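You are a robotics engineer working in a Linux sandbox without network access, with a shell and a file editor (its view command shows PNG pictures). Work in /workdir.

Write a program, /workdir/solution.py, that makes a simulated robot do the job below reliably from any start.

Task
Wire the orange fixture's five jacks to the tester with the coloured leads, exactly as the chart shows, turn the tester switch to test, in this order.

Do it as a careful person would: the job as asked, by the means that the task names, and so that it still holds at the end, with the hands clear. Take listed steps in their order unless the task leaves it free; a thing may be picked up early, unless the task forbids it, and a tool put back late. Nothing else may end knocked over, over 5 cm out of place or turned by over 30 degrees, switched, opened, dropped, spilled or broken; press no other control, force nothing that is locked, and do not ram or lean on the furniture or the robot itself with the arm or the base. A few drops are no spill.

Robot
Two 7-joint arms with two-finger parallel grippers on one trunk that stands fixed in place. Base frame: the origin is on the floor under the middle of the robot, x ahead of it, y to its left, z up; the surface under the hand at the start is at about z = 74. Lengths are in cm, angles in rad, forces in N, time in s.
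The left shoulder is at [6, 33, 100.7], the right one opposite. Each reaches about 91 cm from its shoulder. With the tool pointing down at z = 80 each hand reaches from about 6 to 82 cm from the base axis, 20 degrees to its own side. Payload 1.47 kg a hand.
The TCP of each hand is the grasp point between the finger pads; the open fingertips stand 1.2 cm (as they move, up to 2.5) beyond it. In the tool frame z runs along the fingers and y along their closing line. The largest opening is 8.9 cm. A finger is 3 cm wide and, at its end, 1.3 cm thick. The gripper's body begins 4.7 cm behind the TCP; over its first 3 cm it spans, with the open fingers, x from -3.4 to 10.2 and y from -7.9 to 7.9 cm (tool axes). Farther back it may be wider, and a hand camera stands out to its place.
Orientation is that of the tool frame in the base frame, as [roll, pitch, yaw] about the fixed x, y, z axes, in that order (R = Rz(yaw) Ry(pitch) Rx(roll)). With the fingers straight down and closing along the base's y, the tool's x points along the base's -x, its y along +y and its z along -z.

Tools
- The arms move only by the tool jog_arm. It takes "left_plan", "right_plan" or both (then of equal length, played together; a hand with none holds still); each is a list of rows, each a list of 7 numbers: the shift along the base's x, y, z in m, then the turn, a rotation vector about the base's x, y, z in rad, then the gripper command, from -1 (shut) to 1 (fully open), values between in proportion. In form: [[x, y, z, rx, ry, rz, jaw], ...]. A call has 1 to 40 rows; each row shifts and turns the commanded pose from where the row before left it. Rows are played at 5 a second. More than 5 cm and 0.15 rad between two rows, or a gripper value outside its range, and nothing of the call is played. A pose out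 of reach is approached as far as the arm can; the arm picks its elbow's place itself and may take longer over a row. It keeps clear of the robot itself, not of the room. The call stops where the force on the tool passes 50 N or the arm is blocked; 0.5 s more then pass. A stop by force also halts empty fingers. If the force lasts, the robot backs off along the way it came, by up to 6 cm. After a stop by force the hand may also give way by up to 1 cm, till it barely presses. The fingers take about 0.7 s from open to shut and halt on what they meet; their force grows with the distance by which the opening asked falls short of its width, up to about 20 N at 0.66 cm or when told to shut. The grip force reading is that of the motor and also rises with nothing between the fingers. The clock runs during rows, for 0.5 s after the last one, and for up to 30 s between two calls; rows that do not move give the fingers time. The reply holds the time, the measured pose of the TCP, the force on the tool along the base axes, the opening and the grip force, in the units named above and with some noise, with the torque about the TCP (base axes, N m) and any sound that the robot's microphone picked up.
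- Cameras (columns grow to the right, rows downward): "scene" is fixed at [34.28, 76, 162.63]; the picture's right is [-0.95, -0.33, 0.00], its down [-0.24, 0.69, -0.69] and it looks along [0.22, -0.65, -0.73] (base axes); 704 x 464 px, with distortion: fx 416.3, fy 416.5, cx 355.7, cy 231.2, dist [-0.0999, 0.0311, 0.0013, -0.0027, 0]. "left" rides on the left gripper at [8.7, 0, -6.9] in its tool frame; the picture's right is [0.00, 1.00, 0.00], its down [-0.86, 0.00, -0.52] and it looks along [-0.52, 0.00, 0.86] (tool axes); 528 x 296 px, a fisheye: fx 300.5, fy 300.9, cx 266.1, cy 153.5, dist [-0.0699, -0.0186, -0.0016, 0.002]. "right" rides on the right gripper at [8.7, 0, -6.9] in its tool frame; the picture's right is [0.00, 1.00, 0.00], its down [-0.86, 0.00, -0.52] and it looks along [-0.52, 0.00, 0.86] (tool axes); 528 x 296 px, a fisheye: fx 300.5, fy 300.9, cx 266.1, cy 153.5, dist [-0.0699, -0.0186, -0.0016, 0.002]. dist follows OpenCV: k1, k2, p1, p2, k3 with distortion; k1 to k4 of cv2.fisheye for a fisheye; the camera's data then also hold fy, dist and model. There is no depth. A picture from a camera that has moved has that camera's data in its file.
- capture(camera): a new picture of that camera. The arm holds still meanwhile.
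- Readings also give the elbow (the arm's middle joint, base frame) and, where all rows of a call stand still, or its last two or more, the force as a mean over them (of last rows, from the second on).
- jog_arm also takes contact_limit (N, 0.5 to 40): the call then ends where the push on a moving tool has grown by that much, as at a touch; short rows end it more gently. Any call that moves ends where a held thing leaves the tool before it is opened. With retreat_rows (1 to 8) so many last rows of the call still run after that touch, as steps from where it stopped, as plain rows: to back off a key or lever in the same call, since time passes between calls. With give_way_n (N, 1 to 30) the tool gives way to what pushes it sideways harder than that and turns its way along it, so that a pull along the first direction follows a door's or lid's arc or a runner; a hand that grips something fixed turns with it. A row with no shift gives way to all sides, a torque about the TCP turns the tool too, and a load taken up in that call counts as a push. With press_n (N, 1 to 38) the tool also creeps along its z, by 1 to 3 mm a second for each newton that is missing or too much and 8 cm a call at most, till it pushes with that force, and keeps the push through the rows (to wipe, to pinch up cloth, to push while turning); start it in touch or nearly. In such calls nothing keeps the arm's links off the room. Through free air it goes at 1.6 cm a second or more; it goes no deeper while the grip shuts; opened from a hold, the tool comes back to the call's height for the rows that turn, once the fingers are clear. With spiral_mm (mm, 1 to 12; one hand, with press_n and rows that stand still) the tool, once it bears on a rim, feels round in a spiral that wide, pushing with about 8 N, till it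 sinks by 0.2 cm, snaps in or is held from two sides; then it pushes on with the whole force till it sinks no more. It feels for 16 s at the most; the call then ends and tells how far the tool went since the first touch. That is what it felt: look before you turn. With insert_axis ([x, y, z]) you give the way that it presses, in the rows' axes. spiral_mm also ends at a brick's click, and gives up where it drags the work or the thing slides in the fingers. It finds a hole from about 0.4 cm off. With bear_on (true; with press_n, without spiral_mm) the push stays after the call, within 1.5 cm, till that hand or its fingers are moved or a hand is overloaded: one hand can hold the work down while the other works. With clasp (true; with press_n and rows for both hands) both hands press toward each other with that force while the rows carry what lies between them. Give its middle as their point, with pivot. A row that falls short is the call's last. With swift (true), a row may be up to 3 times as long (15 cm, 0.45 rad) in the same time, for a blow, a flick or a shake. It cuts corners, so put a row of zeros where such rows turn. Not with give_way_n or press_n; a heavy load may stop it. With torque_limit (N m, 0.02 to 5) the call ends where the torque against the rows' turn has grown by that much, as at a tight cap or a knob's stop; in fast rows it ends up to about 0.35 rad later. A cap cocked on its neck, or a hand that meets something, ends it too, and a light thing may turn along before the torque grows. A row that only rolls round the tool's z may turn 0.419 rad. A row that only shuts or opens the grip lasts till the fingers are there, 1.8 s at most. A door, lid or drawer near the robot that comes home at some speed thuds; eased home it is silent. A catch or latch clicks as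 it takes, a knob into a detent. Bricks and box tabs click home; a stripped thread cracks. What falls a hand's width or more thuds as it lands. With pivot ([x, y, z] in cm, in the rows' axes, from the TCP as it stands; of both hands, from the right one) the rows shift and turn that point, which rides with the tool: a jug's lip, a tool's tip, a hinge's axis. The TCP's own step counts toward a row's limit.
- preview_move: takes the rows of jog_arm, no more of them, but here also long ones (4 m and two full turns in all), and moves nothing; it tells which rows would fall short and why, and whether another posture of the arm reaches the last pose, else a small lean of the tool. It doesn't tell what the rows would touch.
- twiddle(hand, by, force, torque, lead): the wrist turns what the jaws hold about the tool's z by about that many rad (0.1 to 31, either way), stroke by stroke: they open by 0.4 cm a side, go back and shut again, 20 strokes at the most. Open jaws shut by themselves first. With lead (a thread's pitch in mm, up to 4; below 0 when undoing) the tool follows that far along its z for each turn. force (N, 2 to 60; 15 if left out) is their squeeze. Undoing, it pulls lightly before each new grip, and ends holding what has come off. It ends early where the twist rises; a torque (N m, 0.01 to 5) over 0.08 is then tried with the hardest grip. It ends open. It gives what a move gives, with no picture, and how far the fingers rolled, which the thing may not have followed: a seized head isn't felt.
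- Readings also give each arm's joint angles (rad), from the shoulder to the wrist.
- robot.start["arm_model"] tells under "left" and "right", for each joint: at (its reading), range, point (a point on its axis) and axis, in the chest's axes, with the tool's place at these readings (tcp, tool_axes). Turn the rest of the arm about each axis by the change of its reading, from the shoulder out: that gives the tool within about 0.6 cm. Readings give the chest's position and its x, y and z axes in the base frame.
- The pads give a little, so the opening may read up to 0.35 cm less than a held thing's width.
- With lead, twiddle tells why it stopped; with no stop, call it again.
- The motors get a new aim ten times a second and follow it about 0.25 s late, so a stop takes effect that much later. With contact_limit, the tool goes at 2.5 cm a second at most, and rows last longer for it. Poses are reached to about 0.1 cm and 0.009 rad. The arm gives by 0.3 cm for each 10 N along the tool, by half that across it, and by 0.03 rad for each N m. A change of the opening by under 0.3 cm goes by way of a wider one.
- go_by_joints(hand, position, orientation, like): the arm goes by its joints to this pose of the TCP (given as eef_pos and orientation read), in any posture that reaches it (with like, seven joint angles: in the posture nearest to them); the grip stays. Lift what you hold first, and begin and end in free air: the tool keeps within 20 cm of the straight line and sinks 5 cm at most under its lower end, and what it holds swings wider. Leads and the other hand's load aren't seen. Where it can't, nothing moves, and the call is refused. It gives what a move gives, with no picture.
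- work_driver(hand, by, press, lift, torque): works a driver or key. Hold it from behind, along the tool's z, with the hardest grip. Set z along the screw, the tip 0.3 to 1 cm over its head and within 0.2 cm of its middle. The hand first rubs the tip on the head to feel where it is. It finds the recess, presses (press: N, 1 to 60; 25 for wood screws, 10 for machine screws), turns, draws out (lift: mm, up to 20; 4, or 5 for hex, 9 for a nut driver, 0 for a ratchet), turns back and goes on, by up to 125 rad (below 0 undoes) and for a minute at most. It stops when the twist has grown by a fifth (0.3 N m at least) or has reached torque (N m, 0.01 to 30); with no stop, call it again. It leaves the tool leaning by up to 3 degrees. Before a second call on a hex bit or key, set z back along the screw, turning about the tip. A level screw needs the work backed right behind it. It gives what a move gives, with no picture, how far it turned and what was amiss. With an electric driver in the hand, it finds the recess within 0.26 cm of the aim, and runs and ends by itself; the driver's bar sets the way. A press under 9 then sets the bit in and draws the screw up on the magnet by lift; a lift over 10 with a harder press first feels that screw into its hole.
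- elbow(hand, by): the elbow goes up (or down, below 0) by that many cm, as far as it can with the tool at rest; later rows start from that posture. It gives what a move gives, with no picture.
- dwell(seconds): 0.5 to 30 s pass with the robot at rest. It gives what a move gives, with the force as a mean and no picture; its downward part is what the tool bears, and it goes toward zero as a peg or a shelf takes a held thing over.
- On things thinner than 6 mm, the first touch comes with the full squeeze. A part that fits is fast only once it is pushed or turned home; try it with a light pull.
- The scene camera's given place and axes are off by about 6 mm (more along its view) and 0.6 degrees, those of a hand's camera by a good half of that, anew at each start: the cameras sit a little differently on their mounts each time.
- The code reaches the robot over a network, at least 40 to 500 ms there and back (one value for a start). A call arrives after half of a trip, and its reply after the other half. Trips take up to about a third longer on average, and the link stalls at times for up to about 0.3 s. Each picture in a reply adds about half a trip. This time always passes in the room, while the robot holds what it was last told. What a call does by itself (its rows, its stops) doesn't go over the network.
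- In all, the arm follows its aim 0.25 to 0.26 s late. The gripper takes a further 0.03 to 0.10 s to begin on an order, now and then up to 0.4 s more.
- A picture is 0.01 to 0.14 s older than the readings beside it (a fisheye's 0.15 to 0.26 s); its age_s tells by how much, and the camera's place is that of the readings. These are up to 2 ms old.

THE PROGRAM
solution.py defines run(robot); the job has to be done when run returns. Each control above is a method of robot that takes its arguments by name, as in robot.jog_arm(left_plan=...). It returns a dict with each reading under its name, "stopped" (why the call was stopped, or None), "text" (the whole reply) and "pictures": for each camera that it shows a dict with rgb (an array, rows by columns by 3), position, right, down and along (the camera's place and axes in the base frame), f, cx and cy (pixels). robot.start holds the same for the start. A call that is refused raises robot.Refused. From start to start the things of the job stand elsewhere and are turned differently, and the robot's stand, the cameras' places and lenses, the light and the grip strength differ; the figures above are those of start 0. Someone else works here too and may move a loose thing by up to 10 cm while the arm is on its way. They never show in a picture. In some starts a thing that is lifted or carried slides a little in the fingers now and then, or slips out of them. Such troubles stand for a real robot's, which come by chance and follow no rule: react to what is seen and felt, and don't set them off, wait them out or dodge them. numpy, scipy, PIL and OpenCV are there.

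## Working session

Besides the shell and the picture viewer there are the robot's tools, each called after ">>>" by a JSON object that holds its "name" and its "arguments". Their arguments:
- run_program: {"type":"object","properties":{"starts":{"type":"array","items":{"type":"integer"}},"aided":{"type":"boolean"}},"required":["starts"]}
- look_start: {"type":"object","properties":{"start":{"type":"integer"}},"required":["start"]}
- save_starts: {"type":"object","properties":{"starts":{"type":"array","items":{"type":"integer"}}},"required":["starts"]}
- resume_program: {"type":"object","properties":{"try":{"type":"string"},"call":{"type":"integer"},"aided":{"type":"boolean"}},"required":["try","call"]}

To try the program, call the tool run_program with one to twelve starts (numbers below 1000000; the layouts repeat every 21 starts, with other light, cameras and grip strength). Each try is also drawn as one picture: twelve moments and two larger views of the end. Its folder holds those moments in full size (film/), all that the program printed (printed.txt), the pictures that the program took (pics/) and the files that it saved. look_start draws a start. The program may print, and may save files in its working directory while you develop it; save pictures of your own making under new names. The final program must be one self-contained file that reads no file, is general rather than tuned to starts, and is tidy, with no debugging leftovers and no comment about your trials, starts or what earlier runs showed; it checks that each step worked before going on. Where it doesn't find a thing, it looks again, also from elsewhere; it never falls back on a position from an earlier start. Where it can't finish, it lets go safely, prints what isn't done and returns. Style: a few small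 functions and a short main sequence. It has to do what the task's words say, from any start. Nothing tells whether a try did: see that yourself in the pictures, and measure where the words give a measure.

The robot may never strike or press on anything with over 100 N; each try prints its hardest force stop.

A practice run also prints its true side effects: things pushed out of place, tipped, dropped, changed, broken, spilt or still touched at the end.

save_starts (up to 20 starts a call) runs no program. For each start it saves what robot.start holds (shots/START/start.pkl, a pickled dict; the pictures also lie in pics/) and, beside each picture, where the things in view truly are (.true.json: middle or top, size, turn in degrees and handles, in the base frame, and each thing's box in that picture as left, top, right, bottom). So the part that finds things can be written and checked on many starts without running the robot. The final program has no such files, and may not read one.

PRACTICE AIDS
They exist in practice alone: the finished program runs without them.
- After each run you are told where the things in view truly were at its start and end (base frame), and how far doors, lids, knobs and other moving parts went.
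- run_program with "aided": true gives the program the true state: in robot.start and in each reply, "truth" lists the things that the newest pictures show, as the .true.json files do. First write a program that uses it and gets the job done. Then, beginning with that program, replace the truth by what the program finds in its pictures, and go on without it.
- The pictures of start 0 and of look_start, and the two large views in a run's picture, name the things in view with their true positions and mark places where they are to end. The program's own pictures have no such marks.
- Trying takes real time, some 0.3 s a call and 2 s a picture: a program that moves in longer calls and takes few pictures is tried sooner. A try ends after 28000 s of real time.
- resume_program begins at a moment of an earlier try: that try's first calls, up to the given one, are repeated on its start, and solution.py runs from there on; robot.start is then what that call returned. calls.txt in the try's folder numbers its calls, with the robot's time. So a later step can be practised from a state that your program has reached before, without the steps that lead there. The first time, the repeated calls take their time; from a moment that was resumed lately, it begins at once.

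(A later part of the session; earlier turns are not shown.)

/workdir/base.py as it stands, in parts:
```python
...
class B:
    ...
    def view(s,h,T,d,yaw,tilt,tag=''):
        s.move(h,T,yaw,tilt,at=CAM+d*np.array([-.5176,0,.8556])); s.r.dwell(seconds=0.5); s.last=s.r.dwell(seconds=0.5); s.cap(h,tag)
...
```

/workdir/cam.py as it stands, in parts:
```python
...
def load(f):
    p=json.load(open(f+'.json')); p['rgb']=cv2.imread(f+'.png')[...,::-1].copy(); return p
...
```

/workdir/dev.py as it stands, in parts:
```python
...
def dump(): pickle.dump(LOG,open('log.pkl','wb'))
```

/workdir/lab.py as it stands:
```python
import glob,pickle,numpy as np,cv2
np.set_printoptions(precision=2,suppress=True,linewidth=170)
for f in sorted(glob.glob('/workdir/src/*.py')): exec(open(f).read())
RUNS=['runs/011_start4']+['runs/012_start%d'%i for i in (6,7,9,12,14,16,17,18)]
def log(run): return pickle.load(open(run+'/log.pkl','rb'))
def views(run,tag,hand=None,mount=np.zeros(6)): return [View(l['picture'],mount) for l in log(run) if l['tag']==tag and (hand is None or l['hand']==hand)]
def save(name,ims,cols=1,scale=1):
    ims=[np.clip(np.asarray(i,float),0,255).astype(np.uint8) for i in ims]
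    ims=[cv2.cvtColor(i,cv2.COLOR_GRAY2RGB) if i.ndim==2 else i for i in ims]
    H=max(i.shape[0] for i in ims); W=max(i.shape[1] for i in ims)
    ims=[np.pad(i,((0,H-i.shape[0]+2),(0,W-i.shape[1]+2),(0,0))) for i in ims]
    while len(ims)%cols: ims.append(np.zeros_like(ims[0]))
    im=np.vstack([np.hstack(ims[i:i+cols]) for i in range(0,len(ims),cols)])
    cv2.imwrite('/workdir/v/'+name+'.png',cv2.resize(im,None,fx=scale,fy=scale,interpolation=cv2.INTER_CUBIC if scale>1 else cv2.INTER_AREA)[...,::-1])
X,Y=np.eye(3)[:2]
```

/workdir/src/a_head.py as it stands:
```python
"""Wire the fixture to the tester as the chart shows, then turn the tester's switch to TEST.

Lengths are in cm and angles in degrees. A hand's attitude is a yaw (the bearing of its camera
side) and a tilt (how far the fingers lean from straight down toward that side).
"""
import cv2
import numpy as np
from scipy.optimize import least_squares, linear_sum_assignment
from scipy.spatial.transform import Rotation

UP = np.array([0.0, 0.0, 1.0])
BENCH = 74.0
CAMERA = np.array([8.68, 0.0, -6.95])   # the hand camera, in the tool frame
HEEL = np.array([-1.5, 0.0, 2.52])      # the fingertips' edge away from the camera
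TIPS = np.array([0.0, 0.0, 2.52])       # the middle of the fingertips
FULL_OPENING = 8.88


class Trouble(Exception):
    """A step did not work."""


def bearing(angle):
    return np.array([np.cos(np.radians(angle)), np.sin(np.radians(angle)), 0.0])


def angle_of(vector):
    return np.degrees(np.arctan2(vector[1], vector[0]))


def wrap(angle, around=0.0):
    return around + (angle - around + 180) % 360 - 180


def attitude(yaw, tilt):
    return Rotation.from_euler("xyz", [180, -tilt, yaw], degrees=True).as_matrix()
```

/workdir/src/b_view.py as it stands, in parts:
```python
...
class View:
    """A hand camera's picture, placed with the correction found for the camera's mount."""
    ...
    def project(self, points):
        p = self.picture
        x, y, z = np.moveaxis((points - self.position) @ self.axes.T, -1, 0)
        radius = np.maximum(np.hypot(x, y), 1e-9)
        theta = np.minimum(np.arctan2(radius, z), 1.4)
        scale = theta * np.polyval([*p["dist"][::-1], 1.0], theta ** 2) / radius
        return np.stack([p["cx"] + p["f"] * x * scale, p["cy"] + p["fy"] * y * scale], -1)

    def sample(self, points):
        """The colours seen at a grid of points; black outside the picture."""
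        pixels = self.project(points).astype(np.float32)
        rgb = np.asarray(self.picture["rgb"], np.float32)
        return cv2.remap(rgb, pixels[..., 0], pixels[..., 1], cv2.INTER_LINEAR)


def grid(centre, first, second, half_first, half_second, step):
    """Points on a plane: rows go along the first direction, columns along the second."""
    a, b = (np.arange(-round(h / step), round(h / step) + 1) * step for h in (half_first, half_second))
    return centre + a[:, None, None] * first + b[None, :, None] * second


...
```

View /workdir/v/a.png

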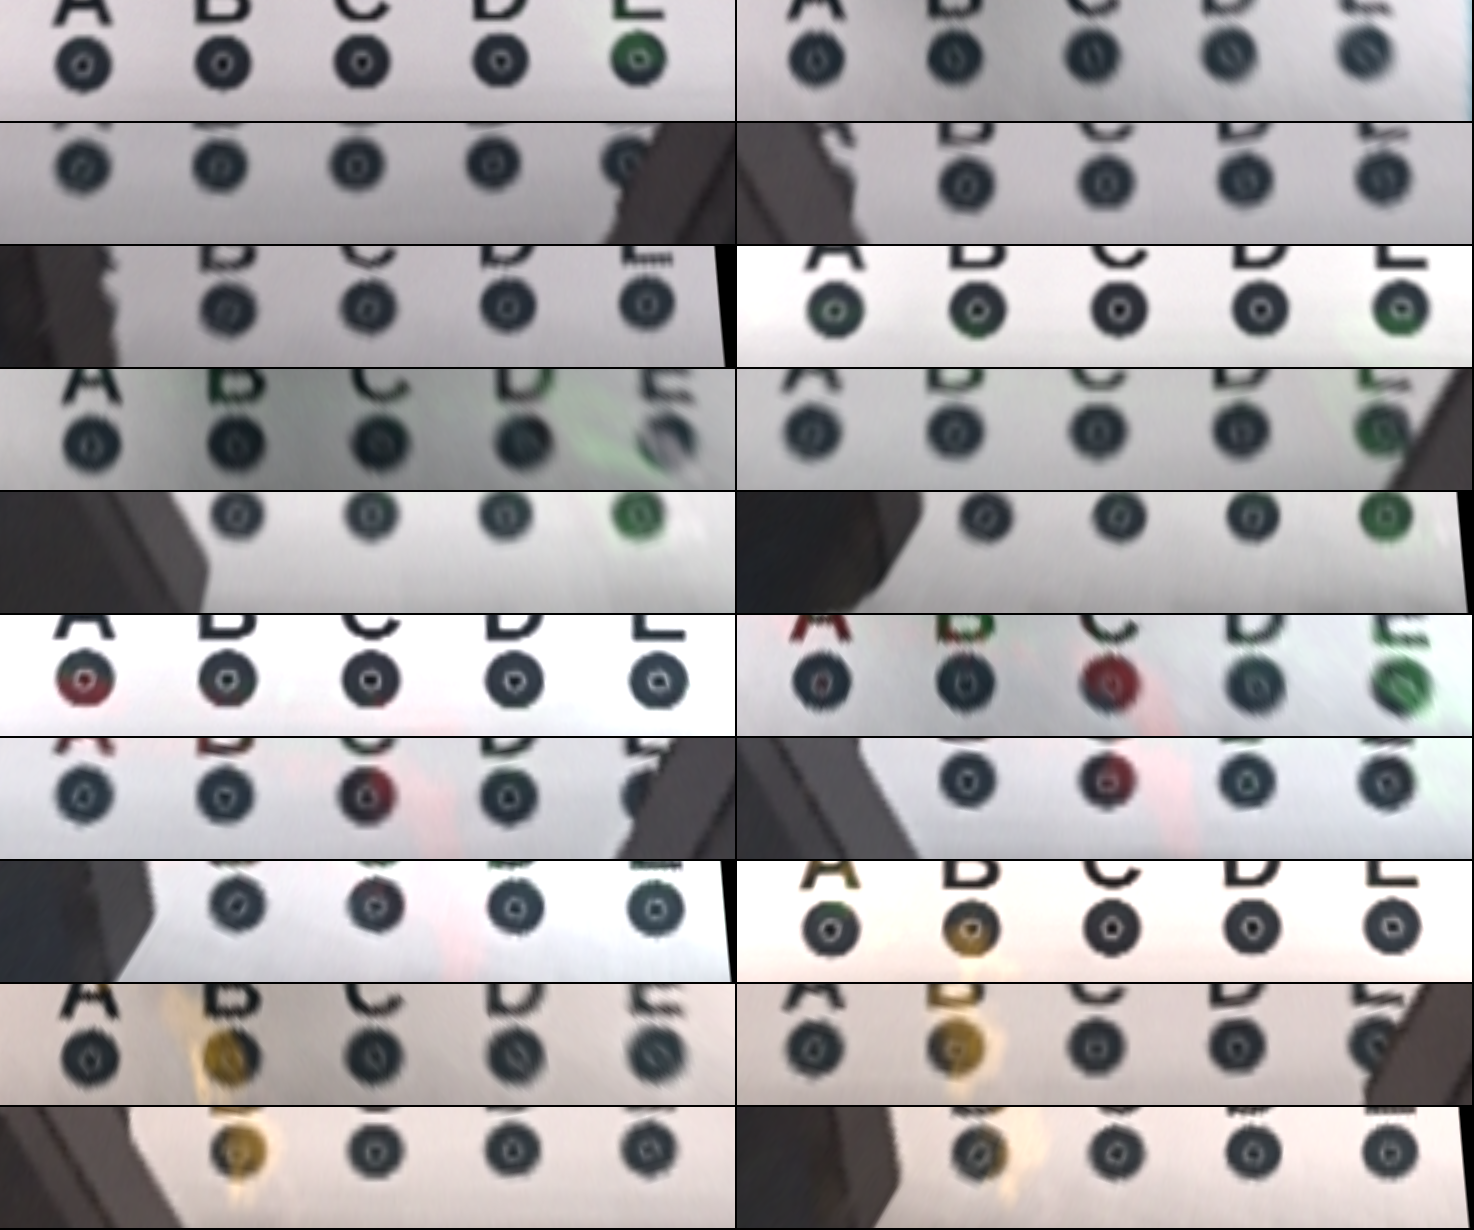

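```bash
cd /workdir && cat > src/c_jacks.py <<'EOF'
# ---------------------------------------------------------------- finding the jacks

def blur(image, sigma):
    return cv2.GaussianBlur(np.asarray(image, np.float32), (0, 0), sigma)


def shifted(image, offset):
    """The image as seen from so many rows and columns farther on."""
    return cv2.warpAffine(image, np.float32([[1, 0, -offset[1]], [0, 1, -offset[0]]]), image.shape[1::-1])


def peak(scores):
    return np.unravel_index(np.argmax(scores), scores.shape)


class Row:
    """Five jacks, counted from the robot's left. They face up (fixture) or toward the robot (tester)."""

    def __init__(self, upright, middle, yaw, pitch=4.2):
        self.upright, self.middle, self.yaw, self.pitch = upright, np.array(middle), yaw, pitch
        self.back, self.left = bearing(yaw), bearing(yaw + 90)
        self.inward = -UP if upright else self.back
        self.jacks = self.middle + np.outer(2 - np.arange(5), self.left) * pitch


def find_row(view, upright):
    """Five dark spots with five labels beside them, on orange or not; None if there are none."""
    step = 0.2
    below = np.array([*view.position[:2], BENCH + 3.5])
    points = grid(below + 26 * AHEAD, AHEAD, LEFT, 24, 40, step)
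    rgb = view.sample(points)
    hue, saturation, value = cv2.split(cv2.cvtColor(rgb, cv2.COLOR_RGB2HSV))
    orange = blur((hue > 7) & (hue < 34) & (saturation > 0.5) & (value > 70), 1.5 / step)
    spots = blur(np.log(value + 15), 1.1 / step) - blur(np.log(value + 15), 0.45 / step)
    best, row = 0.35, None
    for yaw in range(-40, 41, 2):
        back, pitch = bearing(yaw) / step, bearing(yaw + 90) * 4.2 / step
        rows = (np.min([shifted(spots, k * pitch) for k in range(-2, 3)], 0)
                - np.max([shifted(spots, (k + 0.5) * pitch) for k in range(-2, 2)], 0))
        labels = np.max([shifted(rows, (-d if upright else d) * back) for d in np.arange(2, 4.5, 0.25)], 0)
        rim = np.mean([shifted(orange, k * pitch + 3.5 * back) for k in range(-2, 3)], 0)
        scores = (rows + 0.5 * np.minimum(rows, labels)) * ((rim > 0.15) == upright)
        if scores.max() > best:
            best, row = scores.max(), Row(upright, points[peak(scores)] + (0.8 if upright else 0.3) * UP, yaw)
    return row


def spot_jack(view, row, guess, reach):
    """The middle of the empty jack within reach of the guess, and how well it matches (0 to 1)."""
    step, half = 0.025, 0.55 if row.upright else 1.1
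    across = np.cross(row.inward, row.left)
    radius = np.linalg.norm(grid(0, across, row.left, half, half, step), axis=-1)
    pattern = blur((radius > 0.18) & (radius < 0.55) if row.upright else radius > 0.87, 0.06 / step)
    points = grid(guess, across, row.left, half + reach, half + reach, step)
    scores = cv2.matchTemplate(view.sample(points).min(-1), pattern, cv2.TM_CCOEFF_NORMED)
    at = np.array(peak(scores))
    return points[tuple(at + len(pattern) // 2)], scores.max()


def fit_row(pictures, row):
    """The row and the camera's mount that agree best with all pictures; None if too few agree."""
    def unpack(x):
        return Row(row.upright, x[6:9], x[9], x[10]), [View(picture, x[:6]) for picture in pictures]

    def misses(x):
        fitted, views = unpack(x)
        pixels = np.array([view.project(fitted.jacks) for view in views])
        return np.r_[(pixels - seen)[good].ravel() / 0.3, x[:3] / 0.3, x[3:6] / 0.006, (x[10] - 4.2) / 0.1]

    x = np.r_[np.zeros(6), row.middle, row.yaw, row.pitch]
    for reach in (1.8, 1.0, 0.4):
        fitted, views = unpack(x)
        spots = [[spot_jack(view, fitted, jack, reach) for jack in fitted.jacks] for view in views]
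        seen = np.array([[view.project(place) for place, _ in found] for view, found in zip(views, spots)])
        good = np.array([[match > 0.6 for _, match in found] for found in spots])
        x = least_squares(misses, x, loss="cauchy" if reach < 1.5 else "soft_l1").x
    fitted, views = unpack(x)
    good &= np.linalg.norm([view.project(fitted.jacks) for view in views] - seen, axis=-1) < 1.0
    return (fitted, x[:6]) if np.sum(good.sum(1) >= 3) >= 4 else None


EOF
sed -i 's/^UP = np.array(\[0.0, 0.0, 1.0\])/AHEAD, LEFT, UP = np.eye(3)/' src/a_head.py
cat > t4.py <<'EOF'
from lab import *
import time
np.set_printoptions(precision=3)
_ls=least_squares
def least_squares_(*a,**k):
    global O; O=_ls(*a,**k); return O
import lab; lab.least_squares=least_squares_
out={}
for r in RUNS:
    K=np.array([t['pivot'] for t in log(r)[-1]['things'] if 'switch' in t['name']][0])
    for h,up,tag in (('left',True,'J'),('right',False,'T')):
        t=time.time(); row=find_row(views(r,'find',h)[0],up); t1=time.time()
        f=fit_row([v.picture for v in views(r,tag)],row)
        if f is None: print(r,'fail'); continue
        F,m=f; res=O.fun[:-7].reshape(-1,2)*0.3; out[r,h]=(F.middle,F.yaw,F.pitch,m)
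        print(r[9:],tag,(row.middle-K).round(1),'->',F.middle-K,'%.2f %.3f'%(F.yaw,F.pitch),m[:3].round(2),np.degrees(m[3:]).round(2),'n',len(res),'med %.2f max %.1f'%(np.median(np.linalg.norm(res,axis=1)),np.abs(res).max()),'%.1f %.1f'%(t1-t,time.time()-t1))
pickle.dump(out,open('rows.pkl','wb'))
print(np.sqrt(np.diag(np.linalg.inv(O.jac.T@O.jac))))
EOF
python3 t4.py
```

```text
runs/011_start4 fail
start4 T [-5.   0.1 -4.7] -> [-5.275  0.121 -4.688] -0.01 4.185 [0.02 0.06 0.6 ] [ 0.08 -0.05  0.3 ] n 22 med 0.04 max 0.2 0.7 0.9
runs/012_start6 fail
start6 T [-5.3  0.5 -4.7] -> [-5.069  0.038 -4.673] 0.05 4.191 [-0.02  0.12 -0.06] [-0.18 -0.28  0.37] n 23 med 0.21 max 0.4 0.7 0.9
runs/012_start7 fail
start7 T [-4.1  0.3 -4.7] -> [-5.175 -0.095 -4.67 ] -0.01 4.191 [ 0.08 -0.49  0.11] [ 0.26 -0.06 -0.11] n 23 med 0.05 max 0.2 0.7 0.9
runs/012_start9 fail
start9 T [-5.1  0.1 -4.7] -> [-5.153 -0.014 -4.672] -0.09 4.175 [0.55 0.18 0.35] [ 0.07 -0.36  0.18] n 23 med 0.03 max 0.3 0.7 0.9
runs/012_start12 fail
start12 T [-5.1 -0.2 -4.7] -> [-5.275  0.172 -4.68 ] 0.10 4.191 [ 0.05  0.   -0.67] [ 0.05  0.26 -0.27] n 23 med 0.21 max 0.5 0.7 1.0
runs/012_start14 fail
start14 T [-5.1 -0.1 -4.7] -> [-5.323  0.003 -4.708] -0.07 4.196 [0.03 0.03 0.42] [-0.03  0.23 -0.17] n 22 med 0.14 max 0.2 0.7 1.0
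runs/012_start16 fail
start16 T [-5.5 -0.4 -4.7] -> [-5.248 -0.081 -4.69 ] -0.17 4.204 [ 0.01  0.17 -0.12] [-0.15  0.37 -0.17] n 22 med 0.06 max 0.2 0.7 1.0
runs/012_start17 fail
start17 T [-5.1  0.1 -4.7] -> [-5.184 -0.073 -4.629] -0.02 4.185 [0.16 0.23 0.03] [-0.02  0.01  0.24] n 23 med 0.03 max 0.3 0.7 1.0
runs/012_start18 fail
start18 T [-4.8 -0.5 -4.7] -> [-5.097 -0.048 -4.666] 0.03 4.195 [ 0.17 -0.08 -0.69] [-0.01  0.15 -0.38] n 23 med 0.10 max 0.2 0.7 1.1
[0.062 0.062 0.038 0.002 0.002 0.001 0.027 0.017 0.03  0.109 0.011]
```

```bash
cd /workdir && cat > t3.py <<'EOF'
from lab import *
ims=[]
for r in RUNS[1:9:2]:
    K=np.array([t['pivot'] for t in log(r)[-1]['things'] if 'switch' in t['name']][0])
    row=find_row(views(r,'find','left')[0],True); print(row.middle-K)
    for v in views(r,'J'):
        ims.append(v.sample(grid(K+[-5.6,28,-4.2],-X,-Y,1.8,11,0.03)))
        print([round(spot_jack(v,row,j,1.8)[1],2) for j in row.jacks])
save('a',ims,2)
EOF
python3 t3.py
```

```text
[-7.04 28.   -4.2 ]
[np.float32(0.49), np.float32(0.64), np.float32(0.46), np.float32(0.53), np.float32(0.48)]
[np.float32(0.5), np.float32(0.55), np.float32(0.71), np.float32(0.69), np.float32(0.75)]
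[np.float32(0.64), np.float32(0.69), np.float32(0.71), np.float32(0.74), np.float32(0.82)]
[np.float32(0.55), np.float32(0.67), np.float32(0.66), np.float32(0.66), np.float32(0.66)]
[np.float32(0.54), np.float32(0.55), np.float32(0.53), np.float32(0.5), np.float32(0.52)]
[-6.7  27.75 -4.2 ]
[np.float32(0.48), np.float32(0.54), np.float32(0.58), np.float32(0.54), np.float32(0.54)]
[np.float32(0.56), np.float32(0.71), np.float32(0.7), np.float32(0.72), np.float32(0.78)]
[np.float32(0.75), np.float32(0.79), np.float32(0.79), np.float32(0.82), np.float32(0.89)]
[np.float32(0.64), np.float32(0.74), np.float32(0.77), np.float32(0.7), np.float32(0.71)]
[np.float32(0.62), np.float32(0.62), np.float32(0.53), np.float32(0.58), np.float32(0.51)]
[-6.7  27.84 -4.2 ]
[np.float32(0.5), np.float32(0.5), np.float32(0.49), np.float32(0.48), np.float32(0.56)]
[np.float32(0.58), np.float32(0.65), np.float32(0.77), np.float32(0.81), np.float32(0.85)]
[np.float32(0.79), np.float32(0.84), np.float32(0.88), np.float32(0.91), np.float32(0.93)]
[np.float32(0.72), np.float32(0.78), np.float32(0.79), np.float32(0.8), np.float32(0.75)]
[np.float32(0.64), np.float32(0.6), np.float32(0.53), np.float32(0.58), np.float32(0.53)]
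[-6.57 28.06 -4.2 ]
[np.float32(0.49), np.float32(0.53), np.float32(0.48), np.float32(0.5), np.float32(0.47)]
[np.float32(0.47), np.float32(0.63), np.float32(0.66), np.float32(0.76), np.float32(0.8)]
[np.float32(0.7), np.float32(0.78), np.float32(0.79), np.float32(0.82), np.float32(0.87)]
[np.float32(0.68), np.float32(0.75), np.float32(0.74), np.float32(0.74), np.float32(0.72)]
[np.float32(0.55), np.float32(0.5), np.float32(0.51), np.float32(0.51), np.float32(0.53)]
```

View /workdir/v/a.png

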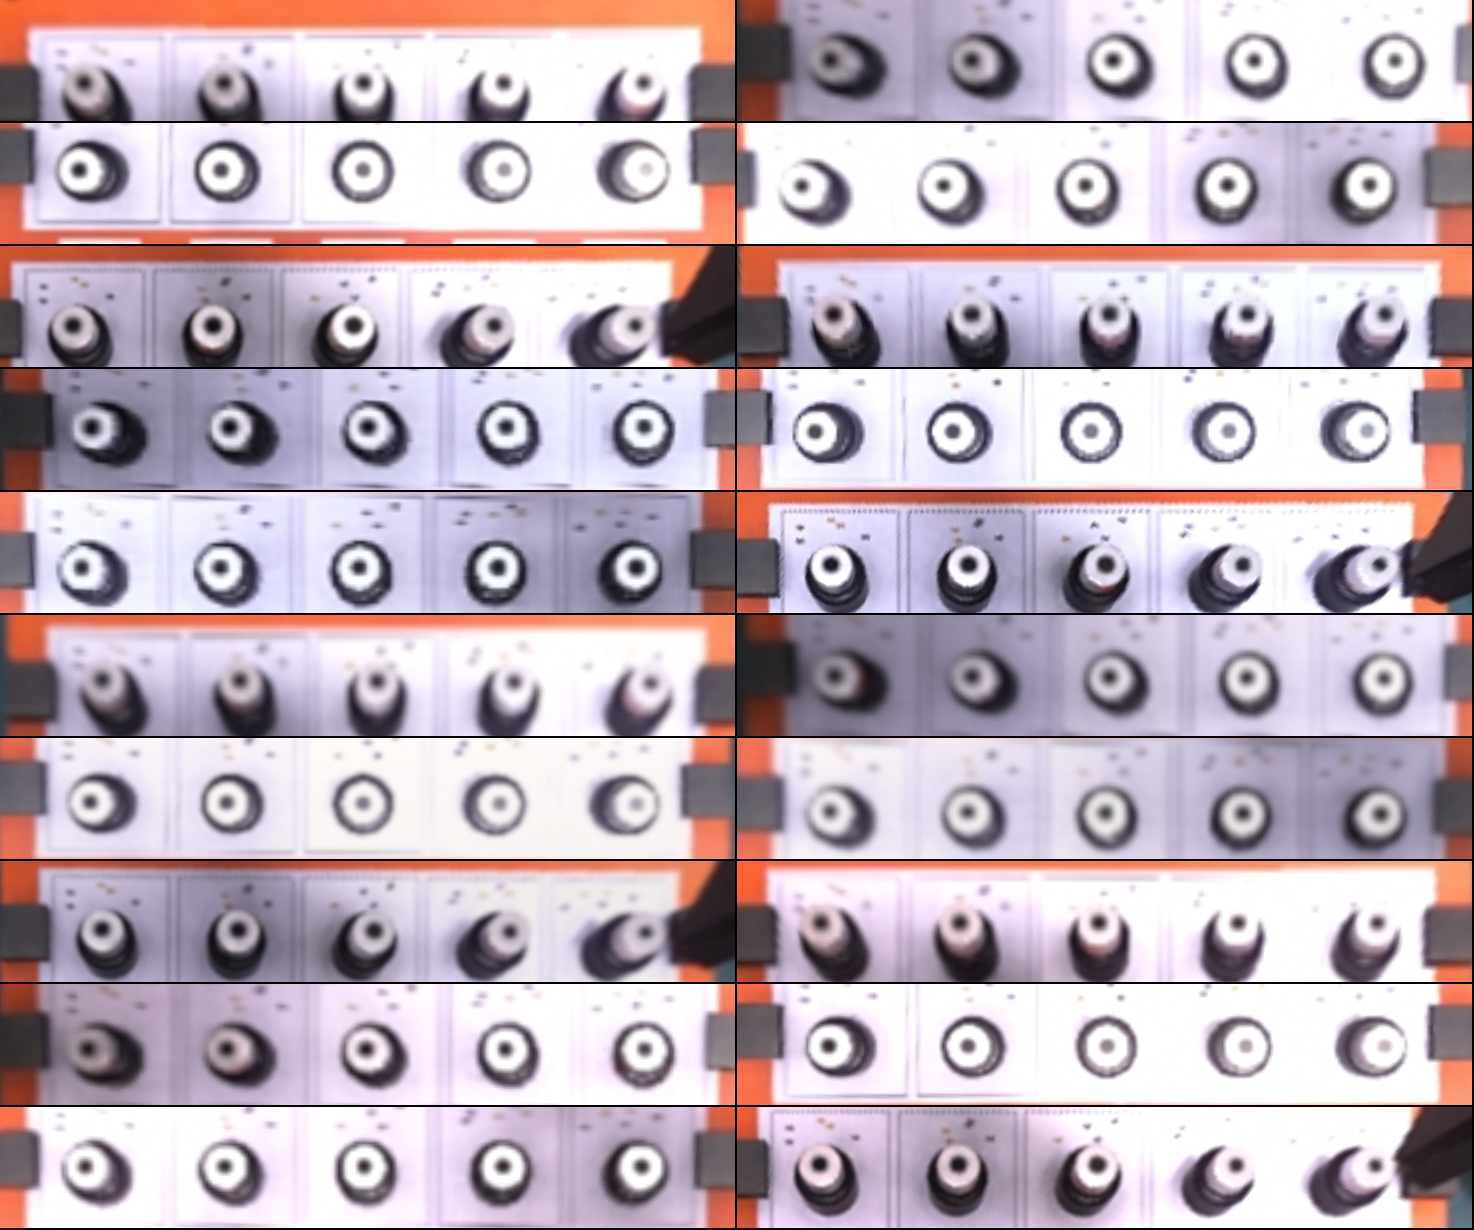

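```bash
cd /workdir && python3 - <<'EOF'
s=open('src/c_jacks.py').read()
a=s.index('def spot_jack'); b=s.index('def fit_row')
s=s[:a]+'''def spot_jacks(view, row, reach):
    """Where the view shows each empty jack, and how well it matches (0 to 1)."""
    step = 0.025
    half, radius = (0.4, 0.22) if row.upright else (1.1, 0.87)
    across = np.cross(row.inward, row.left)
    pattern = blur(np.linalg.norm(grid(0, across, row.left, half, half, step), axis=-1) > radius, 0.08 / step)
    scores = [cv2.matchTemplate(view.sample(grid(jack, across, row.left, half + reach, half + reach, step)).min(-1),
                                pattern, cv2.TM_CCOEFF_NORMED) for jack in row.jacks]
    offsets = grid(0, across, row.left, reach, reach, step)
    common = offsets[peak(blur(np.sum(np.maximum(scores, 0) ** 3, 0), 0.12 / step))]
    near = np.linalg.norm(offsets - common, axis=-1) < 0.35
    return row.jacks + [offsets[peak(s * near)] for s in scores], np.array([np.max(s * near) for s in scores])


'''+s[b:]
a=s.index('        spots = [[spot_jack'); b=s.index('        x = least_squares')
s=s[:a]+'''        spots = [spot_jacks(view, fitted, reach) for view in views]
        seen = np.array([view.project(places) for view, (places, _) in zip(views, spots)])
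        good = np.array([matches > 0.7 for _, matches in spots])
'''+s[b:]
s=s.replace("(0.8 if upright else 0.3) * UP","(1.5 * bearing(yaw) + 0.8 * UP if upright else 0.3 * UP)")
open('src/c_jacks.py','w').write(s)
EOF
python3 t4.py
```

```text
start4 J [-5.1 27.9 -4.2] -> [-5.751 27.99  -4.189] 0.28 4.203 [ 0.46 -0.21 -0.21] [-0.59  0.08  0.01] n 25 med 0.05 max 0.4 0.7 0.5
start4 T [-5.   0.1 -4.7] -> [-5.277  0.121 -4.685] -0.01 4.183 [0.01 0.06 0.6 ] [ 0.07 -0.03  0.3 ] n 22 med 0.04 max 0.2 0.7 0.8
start6 J [-5.5 28.  -4.2] -> [-5.709 28.145 -4.214] -0.04 4.186 [-0.09  0.52  0.43] [0.25 0.27 0.11] n 25 med 0.07 max 0.4 0.7 0.5
start6 T [-5.3  0.5 -4.7] -> [-5.079  0.025 -4.656] -0.00 4.185 [-0.06  0.11 -0.06] [-0.21 -0.21  0.46] n 22 med 0.22 max 0.4 0.7 0.9
start7 J [-4.9 28.4 -4.2] -> [-5.621 28.054 -4.194] 0.05 4.195 [-0.17  0.12 -0.01] [ 0.16 -0.46 -0.02] n 25 med 0.01 max 0.2 0.7 0.5
start7 T [-4.1  0.3 -4.7] -> [-5.174 -0.102 -4.675] -0.05 4.192 [ 0.07 -0.5   0.11] [ 0.22 -0.04 -0.07] n 23 med 0.04 max 0.2 0.7 0.9
start9 J [-5.2 27.8 -4.2] -> [-5.705 28.123 -4.192] 0.01 4.209 [ 0.31  0.09 -0.34] [-0.1  -0.09  0.  ] n 25 med 0.05 max 0.4 0.7 0.5
start9 T [-5.1  0.1 -4.7] -> [-5.149 -0.014 -4.679] -0.06 4.175 [0.56 0.16 0.34] [ 0.04 -0.38  0.16] n 23 med 0.03 max 0.3 0.7 0.9
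start12 J [-5.2 27.7 -4.2] -> [-5.809 27.981 -4.232] 0.16 4.209 [ 0.01  0.04 -0.25] [ 0.02  0.41 -0.1 ] n 25 med 0.06 max 0.2 0.8 0.5
start12 T [-5.1 -0.2 -4.7] -> [-5.284  0.173 -4.669] 0.11 4.189 [ 0.06  0.   -0.67] [ 0.04  0.25 -0.25] n 23 med 0.20 max 0.6 0.7 1.0
start14 J [-5.2 27.8 -4.2] -> [-5.709 27.914 -4.231] -0.37 4.210 [ 0.24  0.04 -0.49] [-0.06 -0.09  0.03] n 25 med 0.26 max 0.4 0.7 0.5
start14 T [-5.1 -0.1 -4.7] -> [-5.327  0.003 -4.707] -0.08 4.195 [0.03 0.04 0.43] [-0.03  0.23 -0.17] n 22 med 0.08 max 0.2 0.7 0.9
start16 J [-5.5 28.1 -4.2] -> [-5.584 27.979 -4.22 ] 0.12 4.195 [-0.17  0.31 -0.68] [-0.07  0.08 -0.29] n 24 med 0.06 max 0.3 0.8 0.5
start16 T [-5.5 -0.4 -4.7] -> [-5.247 -0.084 -4.697] -0.15 4.202 [-0.01  0.17 -0.11] [-0.16  0.4  -0.17] n 22 med 0.06 max 0.2 0.7 0.9
start17 J [-5.1 28.1 -4.2] -> [-5.617 28.063 -4.203] -0.08 4.202 [-0.3  -0.08 -0.16] [-0.25  0.42  0.1 ] n 25 med 0.03 max 0.3 0.7 0.4
start17 T [-5.1  0.1 -4.7] -> [-5.179 -0.077 -4.634] -0.03 4.182 [0.13 0.24 0.02] [-0.01  0.07  0.27] n 22 med 0.02 max 0.3 0.7 0.8
start18 J [-5.7 27.6 -4.2] -> [-5.634 28.094 -4.315] -0.17 4.215 [0.33 0.11 0.6 ] [-0.49  0.3   0.46] n 25 med 0.06 max 0.4 0.7 0.5
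start18 T [-4.8 -0.5 -4.7] -> [-5.096 -0.05  -4.665] 0.03 4.195 [ 0.15 -0.08 -0.7 ] [-0.01  0.18 -0.38] n 23 med 0.08 max 0.2 0.7 0.8
[0.061 0.061 0.036 0.002 0.002 0.001 0.025 0.016 0.029 0.107 0.01 ]
```

```bash
cd /workdir && cat > t5.py <<'EOF'
from lab import *
ims=[]
for r in RUNS:
    v=views(r,'chart')[0]
    ims.append(np.asarray(v.picture['rgb'])[::-1,::-1])
save('a',ims,3)
EOF
python3 t5.py; python3 - <<'EOF'
import json,glob
for f in sorted(glob.glob('/workdir/shots/*/pics/*scene.true.json'))[:30]:
    for t in json.load(open(f))['things']:
        if 'chart' in t['name']: print(f.split('/')[3],{k:v for k,v in t.items() if k!='box'})
EOF
```

```text
(no output)
```

View /workdir/v/a.png

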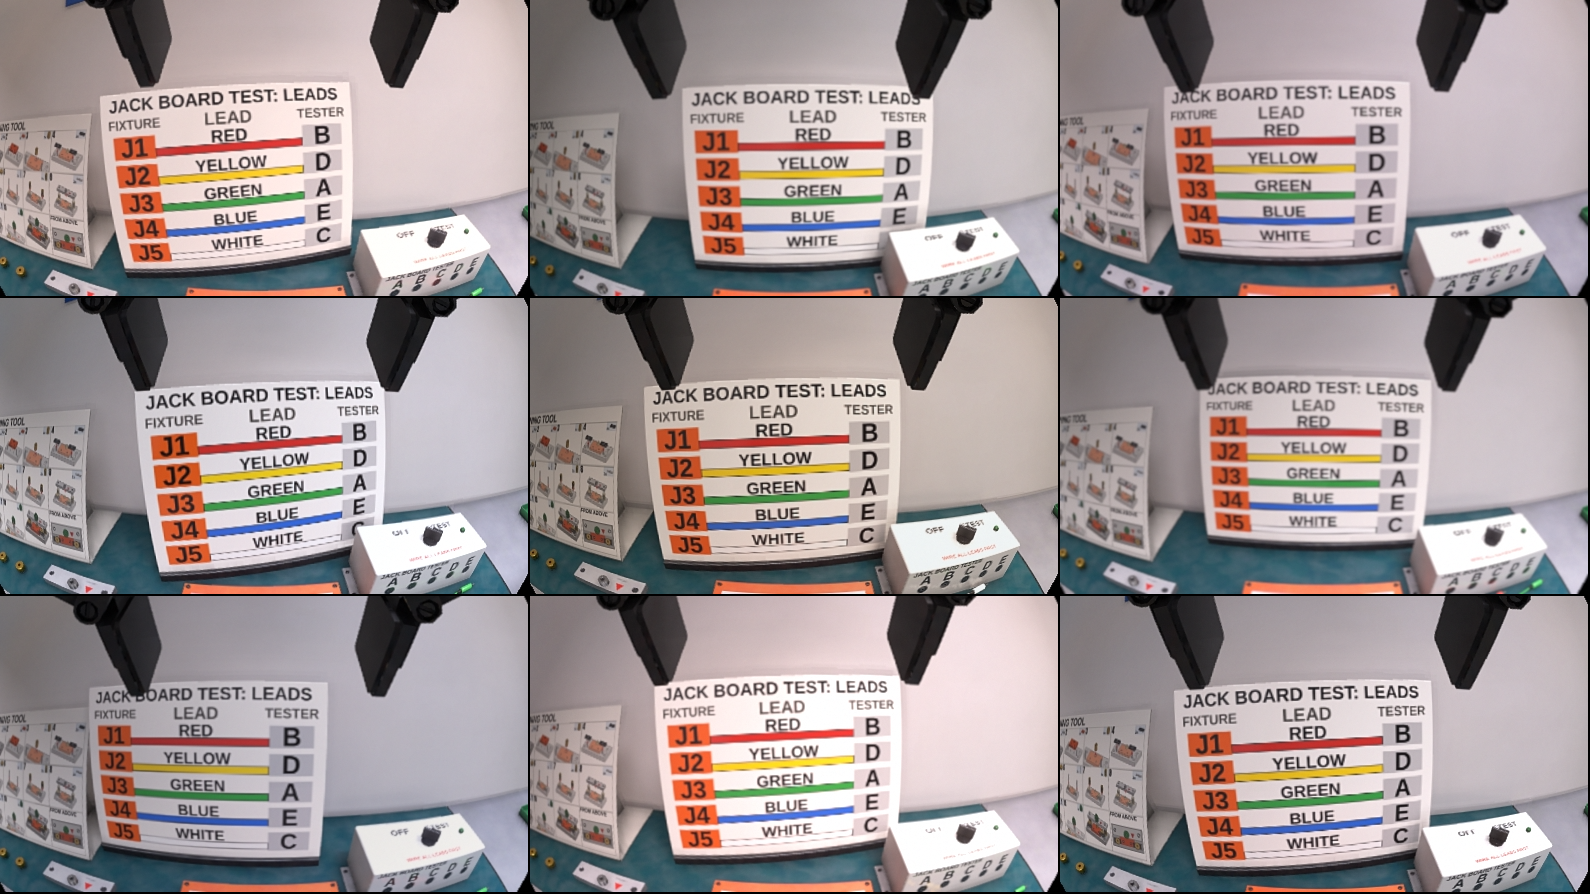

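```bash
cd /workdir && cat > t6.py <<'EOF'
from lab import *
import pickle
rows=pickle.load(open('rows.pkl','rb'))
# plug colours
for r in RUNS:
    T=log(r)[-1]['things']; out={}
    for l in log(r):
        if l['tag'] not in('survey','close','survey0'): continue
        v=View(l['picture'],rows[r,l['hand']][3])
        for t in T:
            if 'plug' not in t['name']: continue
            c=np.array(t['centre']); uv=v.project(c)
            if not(20<uv[0]<508 and 10<uv[1]<170): continue
            rgb=v.sample(grid(c,X,Y,0.2,0.5,0.1)).reshape(-1,3).mean(0)
            out.setdefault(t['name'].split()[0],[]).append(cv2.cvtColor(rgb[None,None],cv2.COLOR_RGB2HSV)[0,0]*[1,100,1])
    s=r[9:]
    for k in ('red','yellow','green','blue','white'):
        a=np.array(out[k]); a[:,0]=wrap(a[:,0],150); s+=' | %s h%d..%d s%d..%d v%d..%d'%(k[0],*np.c_[a.min(0),a.max(0)].ravel())
    v=views(r,'survey','right')[0]; m=cv2.cvtColor(v.sample(grid(v.position*[1,1,0]+[0,-8,74],X,Y,8,8,0.5)),cv2.COLOR_RGB2HSV).reshape(-1,3)*[1,100,1]
    print(s,'| mat',np.percentile(m,[20,80],axis=0).T.astype(int).tolist())
EOF
python3 t6.py
```

```text
start4 | r h-2..0 s47..57 v230..246 | y h42..56 s44..68 v219..254 | g h123..132 s35..52 v172..210 | b h221..223 s50..61 v193..246 | w h283..295 s0..1 v228..243 | mat [[201, 235], [11, 33], [113, 170]]
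start6 | r h0..0 s47..65 v202..244 | y h46..58 s51..76 v216..254 | g h125..127 s40..55 v146..221 | b h219..222 s44..64 v195..252 | w h-7..246 s0..3 v232..254 | mat [[198, 259], [13, 26], [121, 182]]
start7 | r h-3..-1 s48..59 v207..250 | y h45..57 s39..56 v225..254 | g h127..130 s39..49 v153..223 | b h219..221 s49..55 v240..243 | w h59..324 s0..4 v233..254 | mat [[202, 249], [9, 30], [128, 195]]
start9 | r h0..0 s45..65 v195..244 | y h51..58 s35..55 v242..249 | g h127..130 s41..48 v139..206 | b h219..222 s54..61 v196..243 | w h-16..268 s0..3 v199..242 | mat [[195, 245], [6, 30], [124, 192]]
start12 | r h1..2 s52..60 v198..254 | y h46..57 s45..71 v229..254 | g h115..117 s40..46 v153..234 | b h222..225 s46..57 v203..248 | w h6..21 s0..8 v215..254 | mat [[186, 347], [8, 17], [127, 194]]
start14 | r h-1..0 s36..55 v216..252 | y h47..59 s49..69 v247..254 | g h129..134 s33..45 v214..252 | b h218..219 s53..57 v241..246 | w h64..301 s0..0 v254..254 | mat [[198, 220], [10, 32], [123, 192]]
start16 | r h-4..-2 s52..56 v181..244 | y h48..51 s55..61 v237..250 | g h130..133 s40..54 v127..215 | b h221..224 s48..65 v222..245 | w h-19..33 s2..4 v235..254 | mat [[204, 235], [12, 32], [109, 167]]
start17 | r h0..1 s47..64 v233..247 | y h56..59 s33..54 v237..254 | g h118..121 s35..47 v190..229 | b h221..222 s44..62 v207..251 | w h21..44 s0..4 v245..254 | mat [[191, 221], [7, 22], [105, 149]]
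start18 | r h-1..0 s54..65 v189..229 | y h44..47 s59..77 v226..238 | g h124..125 s42..51 v146..205 | b h222..224 s56..63 v215..220 | w h-26..329 s0..4 v199..254 | mat [[195, 263], [6, 25], [120, 184]]
```

```bash
cd /workdir && cat > src/d_chart.py <<'EOF'
# ---------------------------------------------------------------- reading the chart

def tinted(rgb, colour, saturation=0.35):
    """Where the picture has this hue."""
    hue, strength, value = cv2.split(cv2.cvtColor(np.float32(rgb), cv2.COLOR_RGB2HSV))
    middle, spread = HUES[colour]
    return (np.abs(wrap(hue - middle)) < spread) & (strength > saturation) & (value > 60)


def patches(mask, least):
    """The (column, row) pixels of each connected patch, the largest first."""
    count, labels, stats, _ = cv2.connectedComponentsWithStats(np.uint8(mask))
    large = sorted((k for k in range(1, count) if stats[k, 4] >= least), key=lambda k: -stats[k, 4])
    return [np.float32(np.argwhere(labels == k)[:, ::-1]) for k in large]


def stripe_ends(rgb, colour):
    """The left and right end of the chart's stripe of this colour, if it is seen."""
    for pixels in patches(cv2.morphologyEx(np.uint8(tinted(rgb, colour)), cv2.MORPH_OPEN, np.ones((5, 5))), 500):
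        middle = pixels.mean(0)
        axis = np.linalg.svd(pixels - middle, full_matrices=False)[2][0]
        axis *= np.sign(axis[0])
        along = (pixels - middle) @ axis
        if np.ptp(along) ** 2 > 7 * len(pixels) and axis[0] > 0.8:
            return middle + np.outer(np.percentile(along, [0.5, 99.5]), axis)
    return None


def letter_scores(grey):
    """How well the dark mark in a box matches each of the tester's letters."""
    def trimmed(ink):
        x, y, width, height = cv2.boundingRect(patches(ink > 0.5, 0)[0])
        return blur(cv2.resize(np.float32(ink[y:y + height, x:x + width]), (24, 32)), 1.5).ravel()

    paper, black = np.percentile(grey, [70, 2])
    if black > 0.75 * paper:
        return np.zeros(len(LETTERS))
    mark = trimmed(np.clip((paper - grey) / (paper - black), 0, 1))
    fonts = [cv2.putText(np.zeros((120, 120), np.uint8), letter, (20, 100), cv2.FONT_HERSHEY_SIMPLEX, 3.5, 1, 13)
             for letter in LETTERS]
    return np.array([np.corrcoef(mark, trimmed(font))[0, 1] for font in fonts])


def read_chart(view, fixture):
    """For each lead's colour, its jack on the fixture and on the tester; None if that isn't clear."""
    rise = np.cos(0.4) * UP + np.sin(0.4) * fixture.back
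    rgb = view.sample(grid(fixture.middle + 14 * fixture.back + 9 * UP, -rise, -fixture.left, 20, 34, 0.1))
    ends = {colour: stripe_ends(rgb, colour) for colour in COLOURS if colour != "white"}
    if any(pair is None for pair in ends.values()):
        return None
    starts = np.array([left for left, _ in ends.values()])
    length = np.median([right - left for left, right in ends.values()], 0)
    boxes = [p.mean(0) for p in patches(cv2.erode(np.uint8(tinted(rgb, "orange")), np.ones((3, 3))), 400)]
    boxes = sorted((b for b in boxes if np.linalg.norm(starts - 0.15 * length - b, axis=1).min()
                    < 0.3 * np.linalg.norm(length)), key=lambda b: b[1])
    if len(boxes) != 5:
        return None
    lines = {colour: int(np.argmin(np.linalg.norm(left - 0.15 * length - boxes, axis=1)))
             for colour, (left, _) in ends.items()}
    if len(set(lines.values())) != 4:
        return None
    layout = np.float32([(x, 40 * line + 26) for line in lines.values() for x in (0, 170)])
    to_picture, _ = cv2.findHomography(layout, np.float32(list(ends.values())).reshape(-1, 2), cv2.RANSAC, 4)
    if to_picture is None:
        return None
    sheet = cv2.warpPerspective(rgb.mean(-1), to_picture, (230, 200), flags=cv2.INTER_LINEAR | cv2.WARP_INVERSE_MAP)
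    scores = np.array([letter_scores(sheet[40 * line + 4:40 * line + 36, 177:215]) for line in range(5)])
    letters = linear_sum_assignment(-scores)[1]
    if np.sum((scores.argmax(1) == letters) & (scores.max(1) > 0.6)) < 4:
        return None
    lines["white"] = (set(range(5)) - set(lines.values())).pop()
    return {colour: (line, int(letters[line])) for colour, line in lines.items()}


EOF
python3 - <<'EOF'
s=open('/workdir/src/a_head.py').read()
s=s.replace("FULL_OPENING = 8.88\n",'''FULL_OPENING = 8.88
LETTERS = "ABCDE"
COLOURS = ("red", "yellow", "green", "blue", "white")
HUES = {"red": (-4, 12), "orange": (21, 12), "yellow": (52, 18), "green": (125, 28), "blue": (223, 13)}
''')
open('/workdir/src/a_head.py','w').write(s)
EOF
cat > t7.py <<'EOF'
from lab import *
import lab,sys
rows=pickle.load(open('rows.pkl','rb'))
ims=[]
def tr(f,e,a):
    if f.f_code.co_name=='read_chart':
        def loc(f,e,a):
            if e=='return':
                L=f.f_locals; ims.append(cv2.resize(L['rgb'],None,fx=.5,fy=.5))
                ims.append(L.get('sheet',np.zeros((5,5))))
                print(f.f_lineno,len(L.get('boxes',[])),a); 
                if 'scores' in L: print((L['scores']*100).astype(int).tolist())
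            return loc
        return loc
sys.settrace(tr)
for r in RUNS:
    m,y,p,mount=rows[r,'left']; F=Row(True,m,y,p)
    read_chart(views(r,'chart',mount=mount)[0],F)
sys.settrace(None)
save('a',ims,4)
EOF
python3 t7.py
```

```text
72 5 {'red': (0, 1), 'yellow': (1, 3), 'green': (2, 0), 'blue': (3, 4), 'white': (4, 2)}
[[-24, 88, 47, 68, 56], [-45, 68, 62, 98, 28], [93, -35, -24, -33, -20], [-16, 59, 42, 36, 91], [-38, 50, 95, 60, 61]]
72 5 {'red': (0, 1), 'yellow': (1, 3), 'green': (2, 0), 'blue': (3, 4), 'white': (4, 2)}
[[-17, 89, 48, 61, 56], [-40, 70, 58, 97, 31], [93, -34, -29, -33, -32], [-16, 58, 40, 38, 94], [30, -15, 0, -16, 35]]
72 5 {'red': (0, 1), 'yellow': (1, 3), 'green': (2, 0), 'blue': (3, 4), 'white': (4, 2)}
[[-25, 89, 49, 70, 52], [-46, 71, 62, 98, 33], [94, -38, -29, -37, -31], [-19, 55, 38, 36, 92], [-34, 40, 93, 49, 56]]
72 5 {'red': (0, 1), 'yellow': (1, 3), 'green': (2, 0), 'blue': (3, 4), 'white': (4, 2)}
[[-24, 86, 53, 65, 50], [-50, 70, 61, 97, 30], [94, -38, -31, -37, -31], [-22, 58, 40, 40, 91], [-24, 37, 64, 49, 55]]
72 5 {'red': (0, 1), 'yellow': (1, 3), 'green': (2, 0), 'blue': (3, 4), 'white': (4, 2)}
[[-26, 92, 52, 68, 55], [-46, 66, 60, 96, 30], [92, -39, -28, -34, -29], [-18, 58, 41, 37, 93], [-38, 46, 96, 57, 50]]
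72 5 {'red': (0, 1), 'yellow': (1, 3), 'green': (2, 0), 'blue': (3, 4), 'white': (4, 2)}
[[-18, 90, 49, 62, 58], [-40, 66, 62, 96, 30], [93, -42, -29, -38, -33], [-18, 51, 40, 32, 92], [-33, 38, 93, 49, 55]]
72 5 {'red': (0, 1), 'yellow': (1, 3), 'green': (2, 0), 'blue': (3, 4), 'white': (4, 2)}
[[-16, 88, 48, 64, 60], [-42, 72, 60, 98, 31], [92, -37, -30, -35, -31], [-13, 56, 36, 36, 90], [-40, 44, 94, 54, 54]]
72 5 {'red': (0, 1), 'yellow': (1, 3), 'green': (2, 0), 'blue': (3, 4), 'white': (4, 2)}
[[-23, 89, 54, 66, 53], [-41, 69, 57, 97, 29], [91, -36, -26, -31, -32], [-18, 54, 39, 29, 89], [-35, 44, 95, 53, 58]]
72 5 {'red': (0, 1), 'yellow': (1, 3), 'green': (2, 0), 'blue': (3, 4), 'white': (4, 2)}
[[-35, 94, 51, 68, 55], [-44, 68, 57, 98, 28], [93, -32, -29, -32, -31], [-20, 61, 39, 39, 92], [-38, 49, 96, 61, 57]]
```

View /workdir/v/a.png

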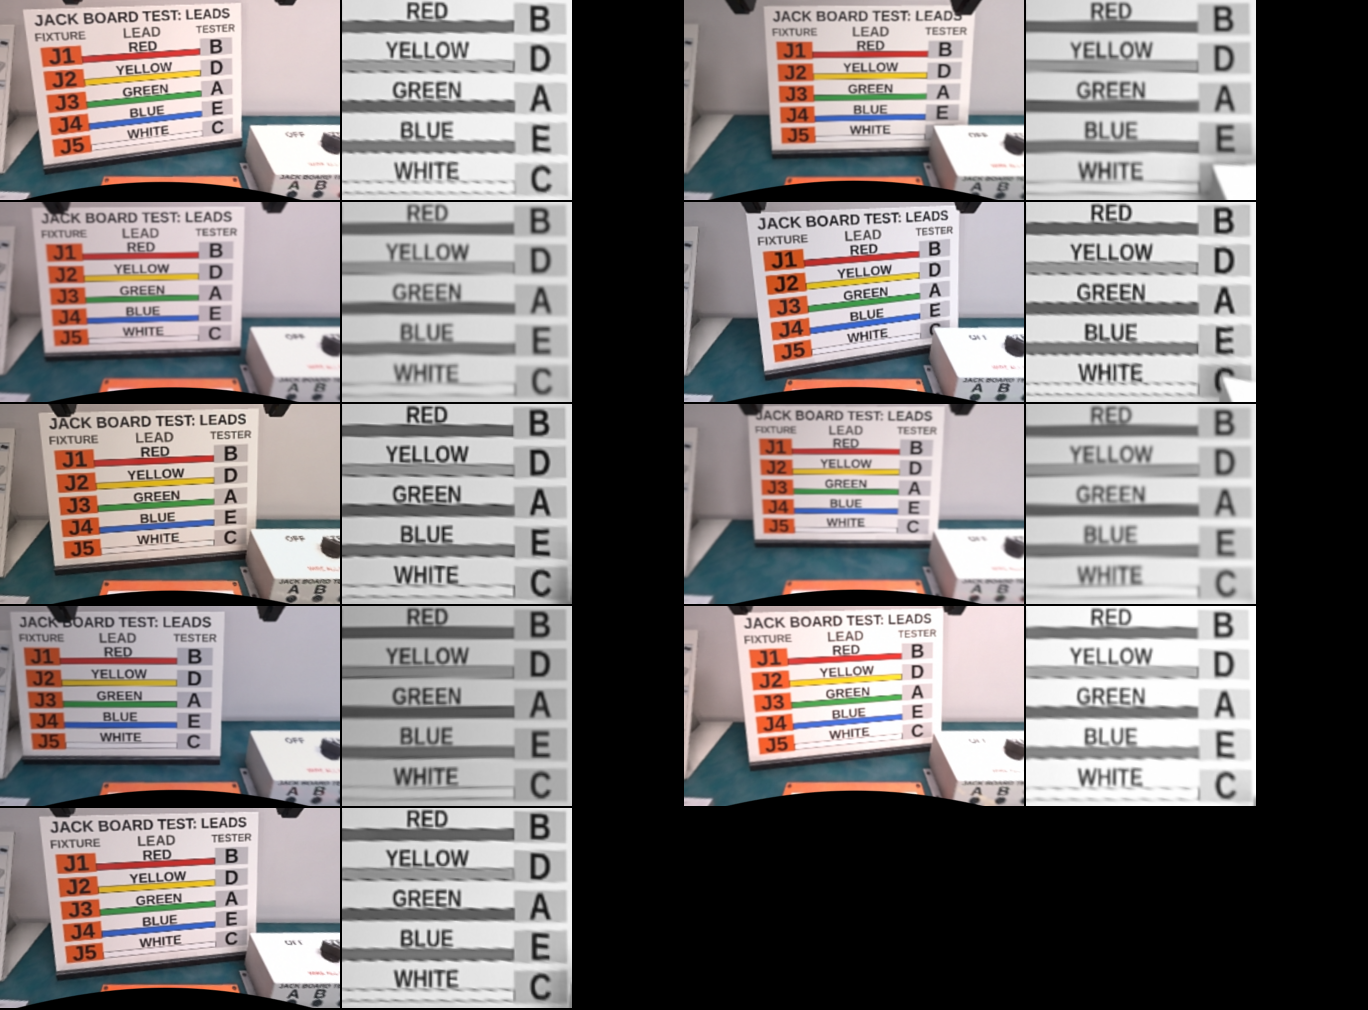

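```bash
cd /workdir && sed -i 's/scores.max(1) > 0.6/scores.max(1) > 0.75/' src/d_chart.py
cat > t8.py <<'EOF'
from lab import *
rows=pickle.load(open('rows.pkl','rb'))
ims=[]
for r in RUNS:
    for h,tag,dy in (('left','survey',13),('right','survey',-8),('right','survey0',-8)):
        m,y,p,mount=rows[r,h]
        v=views(r,tag,h,mount)[0]
        ims.append(v.sample(grid(np.array([m[0]-11,m[1]+dy,74.6]),-X,-Y,16,19,0.125)))
save('a',ims,6)
EOF
python3 t8.py
```

```text
(no output)
```

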